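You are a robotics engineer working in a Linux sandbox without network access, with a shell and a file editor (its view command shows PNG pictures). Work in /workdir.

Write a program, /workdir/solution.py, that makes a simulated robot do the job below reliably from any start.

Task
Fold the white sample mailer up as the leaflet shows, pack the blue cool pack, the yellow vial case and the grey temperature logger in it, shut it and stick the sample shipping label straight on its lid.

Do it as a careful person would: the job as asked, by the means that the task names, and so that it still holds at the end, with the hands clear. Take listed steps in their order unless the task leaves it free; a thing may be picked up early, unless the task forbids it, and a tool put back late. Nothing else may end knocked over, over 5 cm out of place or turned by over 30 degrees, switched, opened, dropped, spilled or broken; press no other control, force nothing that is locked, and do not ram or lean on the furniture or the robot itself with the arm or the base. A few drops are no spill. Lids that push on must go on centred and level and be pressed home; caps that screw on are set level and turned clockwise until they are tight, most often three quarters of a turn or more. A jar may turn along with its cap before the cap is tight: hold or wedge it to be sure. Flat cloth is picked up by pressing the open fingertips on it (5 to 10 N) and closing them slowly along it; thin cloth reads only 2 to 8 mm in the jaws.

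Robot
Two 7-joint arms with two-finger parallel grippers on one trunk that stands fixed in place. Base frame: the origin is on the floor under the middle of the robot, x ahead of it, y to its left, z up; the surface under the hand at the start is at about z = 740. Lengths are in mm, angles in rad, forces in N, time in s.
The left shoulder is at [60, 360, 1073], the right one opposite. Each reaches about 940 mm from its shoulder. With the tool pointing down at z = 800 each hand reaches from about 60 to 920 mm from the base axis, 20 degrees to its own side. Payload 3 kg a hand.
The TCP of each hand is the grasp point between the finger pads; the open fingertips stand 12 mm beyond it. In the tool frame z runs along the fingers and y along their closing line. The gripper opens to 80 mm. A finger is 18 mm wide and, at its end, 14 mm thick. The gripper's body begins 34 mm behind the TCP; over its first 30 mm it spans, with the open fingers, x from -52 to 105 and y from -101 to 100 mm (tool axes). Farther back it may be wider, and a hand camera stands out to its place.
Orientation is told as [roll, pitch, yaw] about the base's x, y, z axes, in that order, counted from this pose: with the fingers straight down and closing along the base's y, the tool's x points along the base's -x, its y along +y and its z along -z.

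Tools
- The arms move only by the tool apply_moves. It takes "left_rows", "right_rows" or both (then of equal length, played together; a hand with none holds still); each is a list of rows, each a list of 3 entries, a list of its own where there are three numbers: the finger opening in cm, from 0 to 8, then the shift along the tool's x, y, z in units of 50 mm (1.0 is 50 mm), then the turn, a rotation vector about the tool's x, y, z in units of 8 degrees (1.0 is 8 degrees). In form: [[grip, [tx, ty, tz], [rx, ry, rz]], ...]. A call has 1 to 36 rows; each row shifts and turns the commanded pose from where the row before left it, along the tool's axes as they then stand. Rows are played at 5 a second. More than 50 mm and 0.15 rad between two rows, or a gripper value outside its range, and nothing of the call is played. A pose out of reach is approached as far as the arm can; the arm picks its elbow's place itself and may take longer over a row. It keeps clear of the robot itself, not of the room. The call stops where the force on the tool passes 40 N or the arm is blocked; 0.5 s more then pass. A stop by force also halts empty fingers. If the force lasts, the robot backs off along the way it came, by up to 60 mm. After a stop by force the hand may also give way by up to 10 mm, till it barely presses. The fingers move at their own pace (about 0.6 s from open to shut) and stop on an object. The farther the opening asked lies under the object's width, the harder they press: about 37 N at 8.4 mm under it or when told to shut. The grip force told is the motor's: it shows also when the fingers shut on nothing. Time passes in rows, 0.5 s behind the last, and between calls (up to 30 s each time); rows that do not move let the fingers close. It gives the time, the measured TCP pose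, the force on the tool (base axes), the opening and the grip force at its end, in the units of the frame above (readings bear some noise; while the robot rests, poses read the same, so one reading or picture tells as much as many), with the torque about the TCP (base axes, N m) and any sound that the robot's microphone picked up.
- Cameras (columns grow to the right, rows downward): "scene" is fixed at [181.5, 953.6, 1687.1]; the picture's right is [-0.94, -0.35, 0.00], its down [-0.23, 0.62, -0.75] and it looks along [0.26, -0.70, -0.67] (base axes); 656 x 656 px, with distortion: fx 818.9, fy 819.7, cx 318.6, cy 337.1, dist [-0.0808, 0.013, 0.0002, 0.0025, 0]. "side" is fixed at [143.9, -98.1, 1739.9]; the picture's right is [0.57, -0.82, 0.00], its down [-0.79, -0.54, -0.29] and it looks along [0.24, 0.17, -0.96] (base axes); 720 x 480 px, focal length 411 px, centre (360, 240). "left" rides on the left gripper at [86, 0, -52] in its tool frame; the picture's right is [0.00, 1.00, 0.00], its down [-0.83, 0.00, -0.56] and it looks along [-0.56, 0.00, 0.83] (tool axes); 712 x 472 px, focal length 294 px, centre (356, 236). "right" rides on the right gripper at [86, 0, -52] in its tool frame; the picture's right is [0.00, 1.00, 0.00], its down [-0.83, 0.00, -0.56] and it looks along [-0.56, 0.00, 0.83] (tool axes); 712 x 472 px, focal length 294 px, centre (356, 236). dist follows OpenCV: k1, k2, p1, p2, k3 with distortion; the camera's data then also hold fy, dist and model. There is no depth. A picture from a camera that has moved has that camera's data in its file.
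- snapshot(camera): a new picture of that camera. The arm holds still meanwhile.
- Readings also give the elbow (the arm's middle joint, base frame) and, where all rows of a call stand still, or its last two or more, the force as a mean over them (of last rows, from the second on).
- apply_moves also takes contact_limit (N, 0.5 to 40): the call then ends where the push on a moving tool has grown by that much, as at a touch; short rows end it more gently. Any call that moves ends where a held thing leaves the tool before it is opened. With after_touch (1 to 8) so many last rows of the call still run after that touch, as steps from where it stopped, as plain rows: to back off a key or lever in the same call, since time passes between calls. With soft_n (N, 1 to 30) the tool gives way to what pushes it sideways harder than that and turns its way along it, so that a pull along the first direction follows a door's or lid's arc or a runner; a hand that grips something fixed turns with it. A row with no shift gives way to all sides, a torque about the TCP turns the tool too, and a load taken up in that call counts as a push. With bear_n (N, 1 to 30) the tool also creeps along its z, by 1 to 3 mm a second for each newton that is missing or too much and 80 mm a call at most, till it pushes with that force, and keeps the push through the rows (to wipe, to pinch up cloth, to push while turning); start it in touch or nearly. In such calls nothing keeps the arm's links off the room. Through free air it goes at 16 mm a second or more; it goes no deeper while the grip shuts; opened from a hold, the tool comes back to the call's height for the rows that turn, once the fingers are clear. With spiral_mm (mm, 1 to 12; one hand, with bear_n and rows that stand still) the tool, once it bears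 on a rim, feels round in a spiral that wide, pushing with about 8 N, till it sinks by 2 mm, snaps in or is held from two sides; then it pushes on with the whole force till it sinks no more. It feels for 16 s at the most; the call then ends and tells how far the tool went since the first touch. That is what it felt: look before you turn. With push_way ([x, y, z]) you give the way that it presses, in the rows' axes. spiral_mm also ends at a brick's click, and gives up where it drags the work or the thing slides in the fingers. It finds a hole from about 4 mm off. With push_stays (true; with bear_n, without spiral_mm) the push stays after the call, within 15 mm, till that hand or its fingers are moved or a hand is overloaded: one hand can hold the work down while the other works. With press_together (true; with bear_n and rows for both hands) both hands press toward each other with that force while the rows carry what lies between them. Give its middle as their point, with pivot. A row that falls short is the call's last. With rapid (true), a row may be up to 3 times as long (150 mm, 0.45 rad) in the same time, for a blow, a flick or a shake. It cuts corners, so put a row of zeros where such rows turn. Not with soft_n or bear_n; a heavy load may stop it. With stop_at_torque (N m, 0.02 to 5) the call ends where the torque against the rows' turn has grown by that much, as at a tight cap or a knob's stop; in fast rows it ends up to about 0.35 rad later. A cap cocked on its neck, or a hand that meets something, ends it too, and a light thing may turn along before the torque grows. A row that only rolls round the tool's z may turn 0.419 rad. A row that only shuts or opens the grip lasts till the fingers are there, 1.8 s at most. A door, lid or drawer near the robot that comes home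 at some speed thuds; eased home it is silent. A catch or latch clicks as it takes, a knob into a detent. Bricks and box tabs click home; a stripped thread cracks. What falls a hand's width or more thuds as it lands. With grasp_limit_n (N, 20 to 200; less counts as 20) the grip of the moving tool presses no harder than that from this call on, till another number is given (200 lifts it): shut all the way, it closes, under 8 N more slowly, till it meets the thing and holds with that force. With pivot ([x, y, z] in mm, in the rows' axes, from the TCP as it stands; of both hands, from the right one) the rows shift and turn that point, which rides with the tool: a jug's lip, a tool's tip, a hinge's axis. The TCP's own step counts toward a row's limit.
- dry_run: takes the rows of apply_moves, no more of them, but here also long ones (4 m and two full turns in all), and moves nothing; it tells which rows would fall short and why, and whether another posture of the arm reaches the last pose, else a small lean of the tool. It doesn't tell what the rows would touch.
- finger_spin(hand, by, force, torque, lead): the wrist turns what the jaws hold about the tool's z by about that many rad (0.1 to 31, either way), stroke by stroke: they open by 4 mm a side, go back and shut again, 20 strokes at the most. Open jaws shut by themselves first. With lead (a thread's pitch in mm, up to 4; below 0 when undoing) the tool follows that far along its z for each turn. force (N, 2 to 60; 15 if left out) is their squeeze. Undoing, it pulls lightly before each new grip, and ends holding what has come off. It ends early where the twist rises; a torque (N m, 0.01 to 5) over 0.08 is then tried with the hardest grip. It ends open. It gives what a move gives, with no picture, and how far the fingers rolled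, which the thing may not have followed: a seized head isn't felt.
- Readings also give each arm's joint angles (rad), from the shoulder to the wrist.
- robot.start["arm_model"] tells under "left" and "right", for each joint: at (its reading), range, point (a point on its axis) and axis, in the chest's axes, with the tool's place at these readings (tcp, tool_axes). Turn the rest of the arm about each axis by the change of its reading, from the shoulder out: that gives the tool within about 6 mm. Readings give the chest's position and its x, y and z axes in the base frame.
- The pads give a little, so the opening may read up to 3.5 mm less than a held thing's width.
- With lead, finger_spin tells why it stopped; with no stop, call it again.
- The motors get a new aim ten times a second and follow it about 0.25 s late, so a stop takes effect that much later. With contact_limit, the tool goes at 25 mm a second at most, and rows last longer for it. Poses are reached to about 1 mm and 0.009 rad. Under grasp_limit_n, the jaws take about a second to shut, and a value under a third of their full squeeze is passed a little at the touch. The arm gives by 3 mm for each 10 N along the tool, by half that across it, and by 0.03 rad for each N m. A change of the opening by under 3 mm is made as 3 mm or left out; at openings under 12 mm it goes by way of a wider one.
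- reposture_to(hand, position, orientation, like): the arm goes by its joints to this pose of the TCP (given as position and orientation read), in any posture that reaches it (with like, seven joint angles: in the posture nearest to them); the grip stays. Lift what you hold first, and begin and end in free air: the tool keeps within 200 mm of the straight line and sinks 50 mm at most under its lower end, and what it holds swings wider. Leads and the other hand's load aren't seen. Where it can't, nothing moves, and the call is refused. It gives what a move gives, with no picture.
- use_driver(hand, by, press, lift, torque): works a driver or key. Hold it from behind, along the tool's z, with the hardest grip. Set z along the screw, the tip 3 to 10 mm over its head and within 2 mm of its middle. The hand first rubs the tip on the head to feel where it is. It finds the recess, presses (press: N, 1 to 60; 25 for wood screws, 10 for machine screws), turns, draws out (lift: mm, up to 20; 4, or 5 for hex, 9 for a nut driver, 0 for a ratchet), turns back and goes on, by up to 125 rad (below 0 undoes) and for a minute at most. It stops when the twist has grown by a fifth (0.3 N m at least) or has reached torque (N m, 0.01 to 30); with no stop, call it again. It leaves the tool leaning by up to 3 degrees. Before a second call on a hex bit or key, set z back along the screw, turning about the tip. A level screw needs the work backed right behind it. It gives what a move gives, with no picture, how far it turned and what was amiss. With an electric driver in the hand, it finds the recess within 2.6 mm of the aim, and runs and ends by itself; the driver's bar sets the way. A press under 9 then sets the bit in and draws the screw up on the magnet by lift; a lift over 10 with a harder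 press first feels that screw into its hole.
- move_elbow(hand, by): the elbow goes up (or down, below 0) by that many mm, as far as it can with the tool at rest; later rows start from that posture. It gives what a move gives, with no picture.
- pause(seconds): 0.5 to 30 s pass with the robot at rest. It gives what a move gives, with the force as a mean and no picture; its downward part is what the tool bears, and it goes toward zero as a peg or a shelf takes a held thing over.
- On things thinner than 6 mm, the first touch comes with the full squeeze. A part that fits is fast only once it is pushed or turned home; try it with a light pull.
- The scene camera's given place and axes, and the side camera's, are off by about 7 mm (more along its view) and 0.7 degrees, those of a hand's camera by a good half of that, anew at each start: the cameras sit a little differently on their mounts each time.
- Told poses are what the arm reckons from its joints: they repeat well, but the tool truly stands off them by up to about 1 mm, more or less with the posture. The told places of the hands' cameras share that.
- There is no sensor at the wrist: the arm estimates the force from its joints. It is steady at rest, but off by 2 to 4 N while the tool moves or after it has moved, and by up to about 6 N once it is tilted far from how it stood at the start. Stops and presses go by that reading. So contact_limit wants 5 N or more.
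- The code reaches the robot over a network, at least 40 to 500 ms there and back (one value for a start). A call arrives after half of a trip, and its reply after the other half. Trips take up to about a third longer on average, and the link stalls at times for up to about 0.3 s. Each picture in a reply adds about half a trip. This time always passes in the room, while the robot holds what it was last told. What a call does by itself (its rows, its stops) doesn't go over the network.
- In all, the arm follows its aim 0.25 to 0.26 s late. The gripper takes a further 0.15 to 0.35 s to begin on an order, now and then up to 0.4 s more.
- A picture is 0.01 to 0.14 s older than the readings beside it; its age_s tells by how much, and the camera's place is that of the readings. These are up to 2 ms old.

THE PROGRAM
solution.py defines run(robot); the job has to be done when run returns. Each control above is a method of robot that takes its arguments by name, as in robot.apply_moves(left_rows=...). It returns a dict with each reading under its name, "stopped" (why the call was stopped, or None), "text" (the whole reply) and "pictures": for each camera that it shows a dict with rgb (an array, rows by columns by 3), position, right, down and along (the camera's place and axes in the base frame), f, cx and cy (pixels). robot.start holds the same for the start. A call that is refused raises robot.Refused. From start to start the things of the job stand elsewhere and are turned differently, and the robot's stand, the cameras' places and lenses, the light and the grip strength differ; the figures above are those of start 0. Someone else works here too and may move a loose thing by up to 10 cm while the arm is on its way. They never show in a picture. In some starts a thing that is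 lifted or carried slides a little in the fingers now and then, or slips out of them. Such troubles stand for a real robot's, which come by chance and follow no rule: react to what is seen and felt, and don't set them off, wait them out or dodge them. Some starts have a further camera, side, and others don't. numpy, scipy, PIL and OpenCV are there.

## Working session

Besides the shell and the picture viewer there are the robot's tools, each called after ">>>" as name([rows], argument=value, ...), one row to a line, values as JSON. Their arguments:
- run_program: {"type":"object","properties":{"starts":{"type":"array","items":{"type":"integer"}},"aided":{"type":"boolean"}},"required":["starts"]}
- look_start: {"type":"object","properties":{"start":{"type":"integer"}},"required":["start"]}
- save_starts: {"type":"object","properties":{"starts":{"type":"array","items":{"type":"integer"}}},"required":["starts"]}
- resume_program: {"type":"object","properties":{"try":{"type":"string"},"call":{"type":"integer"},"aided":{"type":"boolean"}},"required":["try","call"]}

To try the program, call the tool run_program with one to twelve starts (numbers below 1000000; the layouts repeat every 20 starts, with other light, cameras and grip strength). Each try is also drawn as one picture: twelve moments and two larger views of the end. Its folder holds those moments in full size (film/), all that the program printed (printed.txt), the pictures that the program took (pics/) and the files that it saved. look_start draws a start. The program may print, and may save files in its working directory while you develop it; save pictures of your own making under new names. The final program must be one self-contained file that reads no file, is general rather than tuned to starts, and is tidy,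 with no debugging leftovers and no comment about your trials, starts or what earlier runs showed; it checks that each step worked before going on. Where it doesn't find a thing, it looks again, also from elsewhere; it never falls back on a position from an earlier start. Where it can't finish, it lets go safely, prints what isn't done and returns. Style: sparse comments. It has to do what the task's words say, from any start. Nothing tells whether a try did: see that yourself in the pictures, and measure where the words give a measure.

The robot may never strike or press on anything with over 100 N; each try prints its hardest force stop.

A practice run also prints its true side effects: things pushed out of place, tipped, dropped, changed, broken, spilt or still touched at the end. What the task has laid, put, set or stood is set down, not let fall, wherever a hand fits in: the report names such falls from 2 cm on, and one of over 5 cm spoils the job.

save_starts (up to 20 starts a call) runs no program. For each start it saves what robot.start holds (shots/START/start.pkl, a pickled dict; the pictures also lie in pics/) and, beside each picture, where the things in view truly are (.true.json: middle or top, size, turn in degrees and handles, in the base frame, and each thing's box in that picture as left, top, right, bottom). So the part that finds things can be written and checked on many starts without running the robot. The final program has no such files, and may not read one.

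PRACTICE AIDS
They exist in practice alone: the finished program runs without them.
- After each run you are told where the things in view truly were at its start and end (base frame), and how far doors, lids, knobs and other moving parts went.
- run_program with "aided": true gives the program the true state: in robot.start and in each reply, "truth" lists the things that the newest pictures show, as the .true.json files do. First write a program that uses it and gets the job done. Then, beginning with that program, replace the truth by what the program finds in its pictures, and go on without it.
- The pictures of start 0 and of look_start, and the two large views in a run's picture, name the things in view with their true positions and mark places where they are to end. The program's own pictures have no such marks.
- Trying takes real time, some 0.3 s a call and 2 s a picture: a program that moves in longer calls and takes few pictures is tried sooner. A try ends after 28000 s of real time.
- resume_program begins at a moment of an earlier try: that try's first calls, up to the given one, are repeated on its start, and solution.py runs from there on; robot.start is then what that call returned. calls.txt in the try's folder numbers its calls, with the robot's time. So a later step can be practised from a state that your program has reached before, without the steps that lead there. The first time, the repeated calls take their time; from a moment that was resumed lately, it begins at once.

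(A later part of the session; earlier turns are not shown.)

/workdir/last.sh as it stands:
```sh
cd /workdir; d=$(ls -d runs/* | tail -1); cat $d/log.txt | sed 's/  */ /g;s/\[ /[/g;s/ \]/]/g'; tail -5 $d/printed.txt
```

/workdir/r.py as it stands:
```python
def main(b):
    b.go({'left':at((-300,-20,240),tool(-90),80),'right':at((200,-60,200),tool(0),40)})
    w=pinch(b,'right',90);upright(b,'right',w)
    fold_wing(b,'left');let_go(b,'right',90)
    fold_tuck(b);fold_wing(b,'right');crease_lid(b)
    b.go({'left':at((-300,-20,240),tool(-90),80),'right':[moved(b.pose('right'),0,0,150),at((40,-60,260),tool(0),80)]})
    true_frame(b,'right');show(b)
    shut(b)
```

```bash
cd /workdir; cat > lid.sh <<'E'
./last.sh | sed -E 's/ (bw|fw|lbe|lfe|rbe|rfe|liw|riw|low|row|lwt|rwt)=[0-9-]+//g' | cut -c1-230
E
chmod +x lid.sh; ./lid.sh
```

```text
[5 t=506 pinch] r[59.7 -55.1 48.2] e[1.7 0.5 0.2] F[2 1 -1] g3 | box [1.9 1.1 2.] y0.0 t0 l=12 rlw=-1
[6 t=507 upright] r[59. -55.8 47.3] e[1. 0.7 3.3] F[2 -1 8] g3 | box [0.9 1.1 2.] y0.0 t0 l=13 rlw=-1
[7 t=514] l[-122.7 126.8 106.9] e[0.3 0.3 0.3] F[0 1 -1] g80 r[59.5 -55.7 47.2] e[1.5 0.8 3.2] F[2 -1 9] g3 | box [0.9 1.1 2.] y0.0 t0 l=13 rlw=-1
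[8 t=515 15] l[-130.7 102.8 107.1] e[0.4 0.2 0.5] F[2 1 0] g80 r[59.4 -55.7 47.2] e[1.4 0.8 3.2] F[4 -2 10] g3 | box [0.9 1.1 2.] y0.0 t0 llw=3 rlw=-1
[9 t=517 45] l[-125.7 83.2 106.8] e[-0.7 -0.3 0.2] F[-2 3 -3] g79 r[59.5 -55.9 47.7] e[1.5 0.6 3.7] F[4 -1 8] g3 | box [1. 0.1 3.] y0.0 t1 llw=29
[10 t=519 90] l[-98. 70. 107.] e[-0.6 -0.2 0.4] F[-1 1 -3] g80 r[60. -55.3 47.7] e[2. 1.2 3.7] F[4 0 9] g3 | box [1.9 2.1 4.] y-1.0 t2 llw=82 l=9
[11 t=520 145] l[-72.1 77.6 107.7] e[0.5 -0.8 1.1] F[-2 -1 -1] g80 r[60.1 -54.6 47.6] e[2.1 1.9 3.6] F[3 2 8] g3 | box [2.7 4.2 2.] y-2.0 t0 llw=140 l=8
[12 t=522 straddle] l[-68. 48.3 106.8] e[-0. -0.4 0.2] F[1 2 -2] g21 r[59.9 -55. 47.4] e[1.9 1.5 3.4] F[3 0 7] g3 | box [2.8 3.2 2.] y-1.0 t0 llw=147 l=7
[13 t=524 flat] l[-69.4 55.4 107.7] e[-1.4 -0.1 1.1] F[-1 2 0] g5 r[60.1 -55.1 47.2] e[2.1 1.4 3.2] F[4 -1 8] g3 | box [1.9 1.1 2.] y0.0 t0 llw=172 l=1
[14 t=525] l[-69.2 55.9 107.5] e[-1.1 0.4 2.9] F[-2 1 3] g5 r[60.1 -55. 47.2] e[2.1 1.5 3.2] F[4 0 7] g3 | box [1.9 1.1 1.] y0.0 t0 llw=172 l=1
[17 t=530 free] r[59.3 -90.2 147.1] e[1.3 1.3 -0.9] F[3 1 0] g30 | box [6.1 -0.6 5.] y2.0 t4 llw=172 l=5 tf=14
[18 t=532] r[31.5 124.5 211.7] e[1.5 1.4 -0.2] F[2 0 1] g80 | box [6.1 -0.6 6.] y3.0 t5 llw=172 l=6 rlw=-1 tf=14
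[19 t=534 15] r[31. 104.1 217.2] e[1. 1.7 -0.5] F[3 4 0] g80 | box [6.1 -1.6 6.] y2.0 t5 llw=172 l=6 rlw=-1 tf=17
[20 t=535 45] r[31.6 86.2 211.6] e[1.6 2.9 0.5] F[2 6 1] g79 | box [5.3 -3.6 7.] y1.0 t6 llw=172 l=9 rlw=-1 tf=34
[21 t=537 90] r[31.5 70.7 185.7] e[1.5 2.2 2.4] F[4 4 7] g79 | box [5.3 -3.6 8.] y0.0 t7 llw=172 l=10 rlw=-1 tf=81
[22 t=538 135] r[30.9 75.2 164.6] e[0.9 1.1 3.] F[3 1 6] g80 | box [5.3 -4.6 10.] y2.0 t9 llw=172 l=11 rlw=-1 tf=125
[23 t=540 straddle] r[32.4 48.9 161.8] e[2.4 2.3 0.2] F[3 4 4] g26 | box [7.7 -9.5 16.] y3.0 t15 llw=172 l=16 rlw=-1 tf=127
[24 t=542 flat] r[31.2 54.3 161.8] e[1.2 1.3 0.2] F[6 0 4] g14 | box [4.8 -11.7 17.] y2.0 t16 llw=172 l=16 rlw=-1 tf=147
[27 t=554 rest] r[200.9 6.9 230.8] e[0.9 0.4 -0.8] F[3 1 1] g70 | box [6.7 -9.6 15.] y3.0 t14 llw=172 l=14 rlw=-1 tf=88
[29 t=564] r[125.6 126.9 106.4] e[2.5 0.3 -0.2] F[5 -1 0] g80 | box [7.6 -8.5 15.] y3.0 t14 llw=172 l=14 rlw=2 tf=88
[30 t=566 15] r[132.1 103.8 107.1] e[1. 1.1 0.5] F[2 4 1] g79 | box [5. -13.7 15.] y0.0 t14 llw=172 l=14 rlw=13 tf=88
[31 t=567 45] r[126.4 84.5 107.3] e[1.4 1. 0.7] F[2 4 -1] g79 | box [3.2 -16.8 15.] y-2.0 t14 llw=172 l=14 rlw=37 tf=88
[32 t=569 90] r[100.3 70.8 107.3] e[2.9 0.5 0.7] F[8 1 1] g79 | box [3. -13.8 16.] y0.0 t15 llw=172 l=15 rlw=91 tf=88
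[33 t=570 145] r[74.5 78.7 107.1] e[1.9 0.3 0.5] F[5 1 2] g80 | box [5.7 -9.6 16.] y2.0 t15 llw=172 l=15 rlw=139 tf=88
[34 t=573 straddle] r[70.4 50. 106.9] e[2.4 1.4 0.3] F[6 5 1] g21 | box [5.8 -11.6 15.] y1.0 t14 llw=172 l=14 rlw=150
[35 t=575 flat] r[70. 56. 107.] e[1.9 0.5 0.4] F[4 -1 2] g6 | box [4.9 -12.7 15.] y0.0 t14 llw=172 l=14 rlw=172
[36 t=576] r[69.8 56.3 106.8] e[1.8 0.8 2.2] F[4 -1 5] g6 | box [4.9 -12.7 15.] y0.0 t14 llw=172 l=14 rlw=172
[37 t=578 20] l[-68.2 40.1 102.6] e[-0.1 -0. 1.1] F[1 1 2] g5 r[69.7 41.3 103.7] e[1.7 1.1 2.2] F[6 -2 4] g6 | box [4.8 -10.7 14.] y1.0 t13 llw=172 l=33 rlw=172
[38 t=579 40] l[-68.1 26.7 95.3] e[-0.1 -0.1 1.9] F[-2 1 4] g5 r[69.7 27.8 95.9] e[1.7 1.1 2.5] F[6 -2 5] g6 | box [4.1 -1.7 6.] y1.0 t5 llw=172 l=45 rlw=172
[40 t=590] l[-68.1 40.5 103.8] e[-0.1 0.4 2.3] F[-1 0 4] g5 r[69.5 41.6 104.8] e[1.4 1.5 3.3] F[6 -2 4] g6 | box [4.1 -0.7 5.] y1.0 t3 llw=172 l=24 rlw=172
[41 t=593 open] l[-68.8 40.1 104.1] e[-0.7 -0. 2.6] F[0 0 -1] g60 r[70. 41.5 105.2] e[1.9 1.3 3.7] F[3 1 0] g60 | box [0.2 11. 1.] y-1.0 t0 llw=124 l=21 rlw=126
[42 t=596 rest] l[-187.6 40.3 131.8] e[0.5 0.2 0.3] F[1 1 -2] g60 r[189.7 40.4 131.9] e[1.7 0.3 0.4] F[2 2 -1] g60 | box [0.1 13. 1.] y-1.0 t0 llw=104 l=21 rlw=103
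[45 t=607] l[-299.2 -37.4 252.6] e[0.3 0.9 0.3] F[1 1 0] g80 r[42.6 -70.1 273.] e[1.4 2.3 0.7] F[1 0 2] g80 | box [0. 0. 1.] y0.0 t0 llw=104 l=21 rlw=103 tf=88
[46 t=610] r[1.4 -0.1 137.2] e[1.4 2.2 0.2] F[2 0 0] g80 | box [-0.3 4. 1.] y0.0 t0 llw=103 l=23 rlw=103 tf=89
[47 t=611 30] r[1.3 -22.6 126.1] e[1.3 2.1 0.6] F[4 3 0] g80 | box [0.2 -2. 1.] y0.0 t0 llw=103 l=27 rlw=103 tf=88
[48 t=612 40] r[1.7 -34.6 118.6] e[1.7 1.9 1.1] F[2 4 2] g80 | box [-0.2 -9.1 1.] y0.0 t0 llw=103 l=32 rlw=103 tf=88
[49 t=613 50] r[1.7 -44.8 109.] e[1.7 2. 1.4] F[2 3 0] g80 | box [0. -12. 1.] y0.0 t0 llw=103 l=40 rlw=103 tf=88
[50 t=614 56] r[1.6 -50.4 102.8] e[1.6 1.7 2.] F[3 1 3] g80 | box [0. -12. 1.] y0.0 t0 llw=103 l=46 rlw=103 tf=88
[51 t=616 (56, 95, 34)] r[1. -34.9 118.9] e[1. 4. 7.] F[4 3 9] g45 | box [-0.6 -27.2 1.] y0.0 t0 llw=103 l=32 rlw=103 tf=104
[52 t=618 (56, 108, 34)] r[0.9 -29.5 115.4] e[0.9 3. 7.1] F[4 0 13] g43 | box [-0.6 -27.2 2.] y0.0 t0 llw=103 l=31 rlw=103 tf=111
[53 t=619 (57, 120, 34)] r[0.8 -23.6 114.7] e[0.8 3.7 10.1] F[6 -1 17] g43 | box [-0.6 -27.2 7.] y0.0 t6 llw=103 l=37 rlw=103 tf=112
[54 t=621 (62, 117, 33)] r[0.7 -25.4 111.2] e[0.7 4.5 13.5] F[5 0 22] g45 | box [-0.7 -26.2 9.] y0.0 t8 llw=103 l=43 rlw=103 tf=109
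[55 t=623 (67, 112, 31)] r[0.5 -28.2 105.9] e[0.5 5. 14.5] F[4 2 25] g48 | box [-0.7 -26.2 12.] y0.0 t11 llw=103 l=51 rlw=103 tf=104
[56 t=624 (72, 106, 27)] r[0.5 -31. 103.2] e[0.5 6.3 16.9] F[8 2 27] g50 | box [-0.7 -26.2 12.] y0.0 t11 llw=103 l=54 rlw=103 tf=101
[57 t=626] r[0.9 -51.9 87.] e[0.9 4.1 5.] F[1 3 9] g72 | box [-1.1 -22.2 1.] y0.0 t0 llw=103 l=55 rlw=103 tf=89
[58 t=627 (78, 70, 84, 16)] r[0.6 -57. 90.] e[0.6 5.4 9.4] F[4 4 14] g74 | box [-0.8 -25.2 1.] y0.0 t0 llw=103 l=57 rlw=103 tf=73
[59 t=628 (84, 70, 88, 10)] r[0.4 -59.5 92.6] e[0.4 8. 16.4] F[5 5 22] g78 | box [-1.8 -25.3 1.] y0.0 t0 llw=103 l=57 rlw=103 tf=66
[60 t=630 (90, 70, 90, 10)] r[0.2 -62. 88.4] e[0.2 8.1 21.4] F[11 1 34] g80 | box [-1.8 -25.3 1.] y0.0 t0 llw=103 l=60 rlw=103 tf=62
[61 t=631 (92, 70, 90, 10)] r[0.3 -62.2 87.6] e[0.3 7.9 23.7] F[13 -1 36] g80 | box [-1.8 -25.3 2.] y-1.0 t0 llw=103 l=61 rlw=103 tf=62
 ! 62 stopped in row 6 (right hand): the held thing left the tool; the commanded pose is now the measured one
[62 t=632 TROUBLE stopped in row 6 (right hand): the held] r[1.5 -68.6 122.7] e[0. 0. 0.] F[3 1 0] g70 | box [0.5 -51.2 1.] y0.0 t0 llw=103 l=34 rlw=103 tf=80
[64 t=632 end] r[1.5 -68.6 122.7] e[0. 0. 0.] F[3 1 0] g70 | box [0.5 -51.2 1.] y0.0 t0 llw=103 l=34 rlw=103 tf=80
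[0.3 0.2 -0.2 2. 0.1 0.9 0.] [0.6 0.5 -0. 2. -0.2 0.6 -0.7]
```

View /workdir/runs/042_start11/film.png

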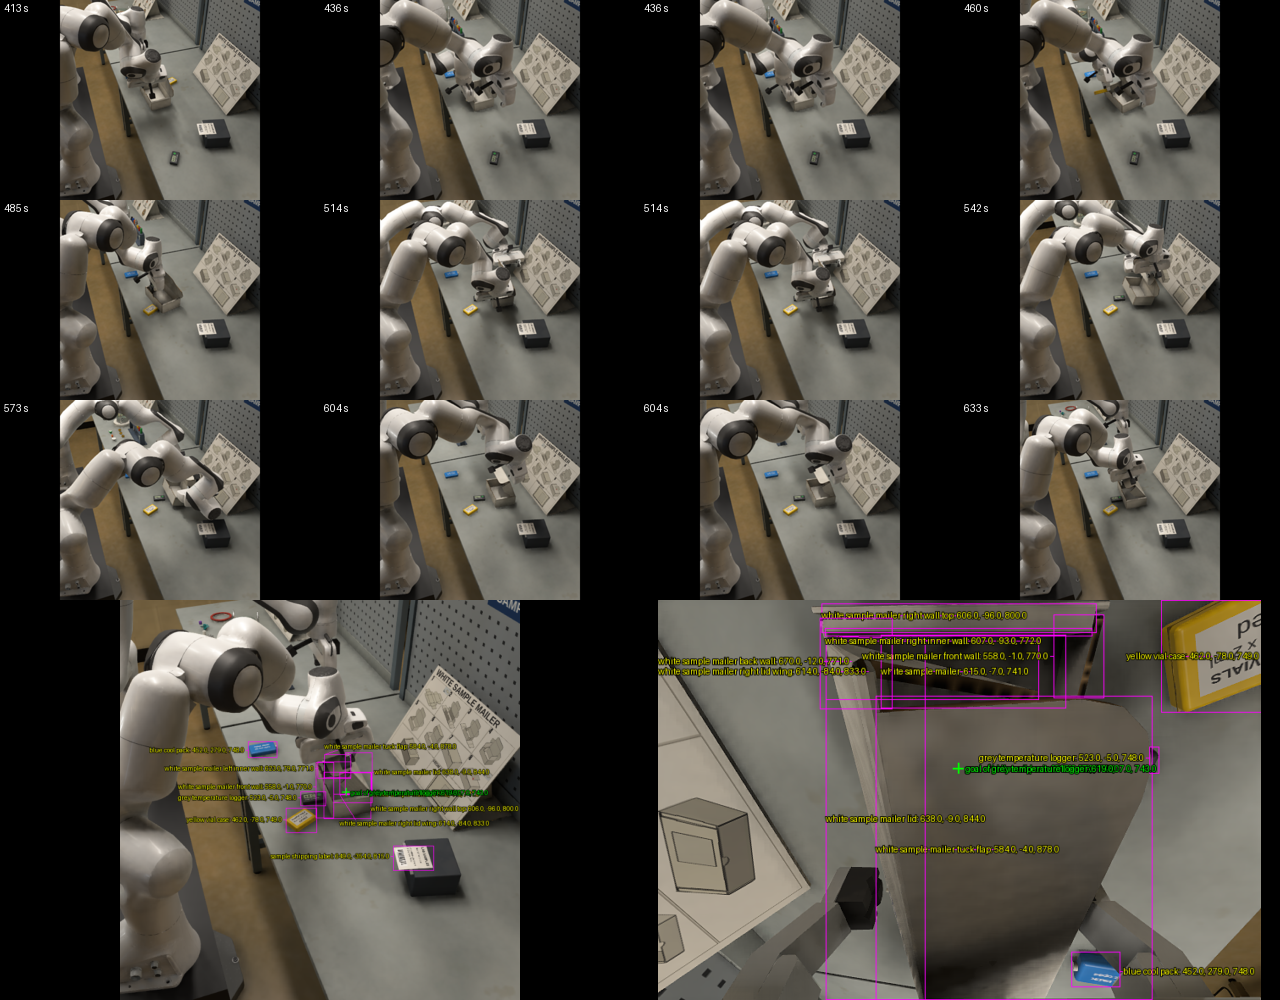

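```bash
cd /workdir; cat runs/042_start11/printed.txt | head; diff <(head -217 runs/041_start11/calls.txt) <(head -217 runs/042_start11/calls.txt) | head -20; head -5 runs/042_start11/log.txt
```

```text
182,217c182,217
< 182 429.2 s apply_moves
< 183 429.3 s snapshot
< 184 432.3 s apply_moves
< 185 434.1 s apply_moves
< 186 435.6 s apply_moves
< 187 437.4 s apply_moves
< 188 439.4 s apply_moves
< 189 441.0 s apply_moves
< 190 441.1 s snapshot
< 191 443.3 s apply_moves
< 192 449.3 s apply_moves
< 193 450.5 s apply_moves
< 194 453.3 s apply_moves
< 195 455.8 s apply_moves
< 196 455.9 s snapshot
< 197 461.8 s apply_moves
< 198 463.5 s apply_moves
< 199 465.1 s apply_moves
< 200 466.7 s apply_moves
[5 t=506 pinch] r[ 59.7 -55.1  48.2] e[1.7 0.5 0.2] F[ 2  1 -1] g3 | box [1.9 1.1 2. ] y0.0 t0 bw=89 fw=91 liw=86 low=90 lwt=93 l=12 riw=99 rlw=-1 row=90 rwt=80
[6 t=507 upright] r[ 59.  -55.8  47.3] e[1.  0.7 3.3] F[ 2 -1  8] g3 | box [0.9 1.1 2. ] y0.0 t0 bw=89 fw=90 liw=86 low=90 lwt=93 l=13 riw=99 rlw=-1 row=90 rwt=80
[7 t=514 ] l[-122.7  126.8  106.9] e[0.3 0.3 0.3] F[ 0  1 -1] g80 r[ 59.5 -55.7  47.2] e[1.5 0.8 3.2] F[ 2 -1  9] g3 | box [0.9 1.1 2. ] y0.0 t0 bw=89 fw=90 lbe=90 lwt=93 l=13 riw=99 rlw=-1 row=90 rwt=80
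[8 t=515 15] l[-130.7  102.8  107.1] e[0.4 0.2 0.5] F[2 1 0] g80 r[ 59.4 -55.7  47.2] e[1.4 0.8 3.2] F[ 4 -2 10] g3 | box [0.9 1.1 2. ] y0.0 t0 bw=89 fw=90 lbe=90 llw=3 low=90 lwt=93 riw=99 rlw=-1 row=90 rwt=80
[9 t=517 45] l[-125.7   83.2  106.8] e[-0.7 -0.3  0.2] F[-2  3 -3] g79 r[ 59.5 -55.9  47.7] e[1.5 0.6 3.7] F[ 4 -1  8] g3 | box [1.  0.1 3. ] y0.0 t1 bw=90 fw=91 lbe=90 liw=86 llw=29 low=90 lwt=93 riw=99 row=90 rwt=80
```

```bash
cd /workdir; ls; ls src; wc -l src/*.py r.py; cat mk.sh last.sh lid.sh
```

```text
__pycache__
arm.npy
arm.py
dry.json
e1.py
e2.py
e3.py
e4.py
f1.py
f2.py
f3.py
fake.py
fitarm.py
g1.py
g2.py
geo.py
ik.py
last.sh
lay.py
lib0.py
lid.sh
mk.sh
mont.py
pics
r.py
rect.py
runs
shots
solution.py
src
start0
summ.py
top.py
v
core.py
dev.py
fold.py
lid.py
pack.py
  153 src/core.py
   47 src/dev.py
  205 src/fold.py
   76 src/lid.py
   31 src/pack.py
    8 r.py
  520 total
cd /workdir; cat src/core.py "$@" > solution.py; python3 -m py_compile solution.py
cd /workdir; d=$(ls -d runs/* | tail -1); cat $d/log.txt | sed 's/  */ /g;s/\[ /[/g;s/ \]/]/g'; tail -5 $d/printed.txt
./last.sh | sed -E 's/ (bw|fw|lbe|lfe|rbe|rfe|liw|riw|low|row|lwt|rwt)=[0-9-]+//g' | cut -c1-230
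```

```bash
cd /workdir; cat src/core.py src/dev.py
```

```text
import numpy as np
import cv2
from scipy.spatial.transform import Rotation

HANDS = ('left', 'right')
X, Y, Z = np.eye(3)
DOWN = np.diag([-1.0, 1.0, -1.0])
TABLE = 740.0
TIP = 12.3


class Trouble(Exception):
    pass


def vec(*a):
    return np.array(a, float)


def unit(v):
    return np.asarray(v, float) / np.linalg.norm(v)


def rot(axis, deg):
    return Rotation.from_rotvec(unit(axis) * np.radians(deg)).as_matrix()


def sin(deg):
    return np.sin(np.radians(deg))


def cos(deg):
    return np.cos(np.radians(deg))


def wrap(deg, period=360):
    return (deg + period / 2) % period - period / 2


def tool(heading, lean=0, toward=0):
    """Fingers down, the camera toward `heading`, the wrist leaning by `lean` toward `toward`."""
    return rot([-sin(toward), cos(toward), 0], lean) @ rot(Z, heading - 180) @ DOWN


def split(R, hand):
    """A tool orientation as lean vector and heading, the heading kept inside the wrist's range."""
    up = -R[:, 2]
    axis = np.cross(Z, up)
    lean = axis * np.arctan2(np.linalg.norm(axis), up[2]) / max(np.linalg.norm(axis), 1e-9)
    x = Rotation.from_rotvec(-lean).apply(R[:, 0])
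    middle = 105 if hand == 'left' else 255
    return np.append(lean, middle + wrap(np.degrees(np.arctan2(x[1], x[0])) - middle))


def join(s):
    return Rotation.from_rotvec(s[:3]).as_matrix() @ tool(s[3])


def at(point, R, grip, x=0, y=0):
    """The pose that puts the spot (x, y) of the fingertips' end face on `point`."""
    return vec(*point) - R @ vec(x, y, TIP), R, grip


def foot(point, R, grip):
    """The pose with the fingertips' middle over `point` and their lowest corner at its height."""
    drop = 9 * abs(R[2, 0]) + (grip / 2 + 14) * abs(R[2, 1])
    return at(vec(*point) + drop * Z, R, grip)


class Arms:
    """Moves the hands through poses given in a work frame on the table."""

    def __init__(self, robot):
        self.robot = robot
        self.read = robot.start
        self.frame(0, 0, 0)
        self.aim = {h: self.measured(h) for h in HANDS}
        self.grip = {h: self.read[h + '_opening'] for h in HANDS}

    def measured(self, hand):
        R = Rotation.from_euler('xyz', self.read[hand + '_orientation']).as_matrix() @ DOWN
        return vec(*self.read[hand + '_position']), R

    def sync(self, hand):
        self.aim[hand] = self.measured(hand)

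    def frame(self, x, y, yaw):
        self.origin, self.axes, self.yaw = vec(x, y, TABLE), rot(Z, yaw), yaw

    def local(self, p):
        return (np.asarray(p) - self.origin) @ self.axes

    def pose(self, hand, shift=(0, 0, 0), grip=None):
        p, R = self.aim[hand]
        return self.local(p) + shift, self.axes.T @ R, self.grip[hand] if grip is None else grip

    def place(self, hand):
        return self.local(self.read[hand + '_position'])

    def force(self, hand):
        return self.axes.T @ self.read[hand + '_force']

    def steps(self, paths, speed, turn):
        last = {h: self.aim[h] for h in paths}
        out = {h: [] for h in paths}
        for k in range(max(map(len, paths.values()))):
            legs, n = {}, 1
            for h, path in paths.items():
                p, R, grip = path[min(k, len(path) - 1)]
                p, R = self.origin + self.axes @ p, self.axes @ R
                a, b = split(last[h][1], h), split(R, h)
                if abs(wrap(b[3] - a[3])) < 15:
                    b[3] = a[3] + wrap(b[3] - a[3])
                angle = np.degrees(np.linalg.norm(b[:3] - a[:3])) + abs(b[3] - a[3])
                n = max(n, int(np.ceil(5 * max(np.linalg.norm(p - last[h][0]) / min(speed, 240), angle / min(turn, 42)) - 0.02)))
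                legs[h] = last[h][0], p, a, b, grip
                last[h] = p, R
            for h, (p0, p, a, b, grip) in legs.items():
                out[h] += [(p0 + (p - p0) * t, join(a + (b - a) * t), grip) for t in np.arange(1, n + 1) / n]
        return out

    def go(self, *paths, **options):
        why = self.attempt(*paths, **options)
        if why:
            raise Trouble(why)

    def attempt(self, paths, speed=200, turn=40, wait=0, lead=0, **options):
        """Plays each hand's poses in step and returns why that stopped early, if it did."""
        paths = {h: [p] if isinstance(p, tuple) else p for h, p in paths.items()}
        steps = self.steps(paths, speed, turn)
        for h, s in steps.items():
            steps[h] = [(*self.aim[h], s[0][2])] * lead + s + s[-1:] * wait
        for first in range(0, len(steps[h]), 36):
            rows = {}
            for h in paths:
                rows[h + '_rows'] = []
                for q, Q, grip in steps[h][first:first + 36]:
                    p, R = self.aim[h]
                    twist = Rotation.from_matrix(R.T @ Q).as_rotvec() / np.radians(8)
                    rows[h + '_rows'].append([float(np.clip(grip / 10, 0, 8)), list(R.T @ (q - p) / 50), list(twist)])
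                    self.aim[h], self.grip[h] = (q, Q), grip
            self.read = self.robot.apply_moves(**rows, **options)
            why = self.read['stopped'] or ('out of reach' if 'out of reach' in self.read['text'] else None)
            if why or 'bear_n' in options:
                for h in HANDS:
                    if h in paths or f'({h} hand)' in self.read['text']:
                        self.sync(h)
            if why:
                return why

    def bear(self, hand, way, newtons, path=None, **options):
        way = self.pose(hand)[1].T @ unit(way)
        return self.attempt({hand: path or self.pose(hand)}, bear_n=newtons, push_way=list(way), **options)


# ---- development only ----
import time as _time, pickle as _pickle
np.set_printoptions(precision=1, suppress=True, linewidth=200)
_log = open('log.txt', 'w')
_print = print
def print(*a):
    _log.write(' '.join(str(x) for x in a) + '\n'); _log.flush()
class Spy:
    def __init__(s, robot):
        s.r = robot; s.start = robot.start; s.Refused = robot.Refused; s.T = {}; s.n = 0; s.upd(s.start); s.last = s.start; s.hands = HANDS
    def upd(s, st):
        s.fresh = set()
        for t in st.get('truth', []):
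            n = t['name'].replace('white sample mailer ', ''); s.T[n] = t; s.fresh.add(n)
    def __getattr__(s, name):
        def call(**kw):
            st = getattr(s.r, name)(**kw); s.n += 1; s.upd(st)
            if 'clock' in st: s.last = st
            if name == 'apply_moves': s.hands = [h for h in HANDS if h + '_rows' in kw]
            if name != 'snapshot':
                txt = [l for l in st['text'].split('\n') if l and not l.startswith(('clock', 'left_', 'right_', 'chest', 'left joints allow', 'right joints allow', 'stops so far'))]
                if txt: print('  !', s.n, ' / '.join(t.replace('(the readings are from after the stop); the commanded pose is now the measured one', '').replace('out of reach, approached as far as the arm can', 'OOR')[:230] for t in txt))
            return st
        return call
def show(b, tag='', only=None):
    s = b.robot
    o = f"[{s.n} t={s.last['clock']:.0f} {tag}]"
    for h in HANDS:
        if h in s.hands or np.linalg.norm(b.force(h)) > 6:
            o += f" {h[0]}{b.place(h)} e{b.place(h) - b.pose(h)[0]} F{b.force(h).round().astype(int)} g{b.read[h + '_opening']:.0f}"
    m = s.T.get('white sample mailer')
    if m: o += f" | box {b.local(m['centre'])} y{wrap(m['yaw'] - np.degrees(np.arctan2(b.axes[1, 0], b.axes[0, 0]))):.1f} t{m['tilt']} "
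    ab = lambda n: ''.join(w[0] for w in n.split())
    o += ' '.join(f"{ab(n)}={t['now']:.0f}" for n, t in sorted(s.T.items()) if 'now' in t and n in s.fresh and abs(t['now']) > 0.9 and (not only or ab(n) in only.split()))
    print(o)
def true_frame(b, cam=None):
    if cam: b.robot.snapshot(camera=cam)
    m = b.robot.T['white sample mailer']; b.frame(*m['centre'][:2], m['yaw'])
def ang(b, n): return b.robot.T[n]['now']
def run(robot):
    b=Arms(Spy(robot))
    try: true_frame(b); main(b)
    except Trouble as e: show(b,'TROUBLE '+str(e)[:40])
    for c in HANDS: b.robot.snapshot(camera=c)
    show(b,'end'); print(np.round(b.read['left_joint angles'],2),np.round(b.read['right_joint angles'],2))
```

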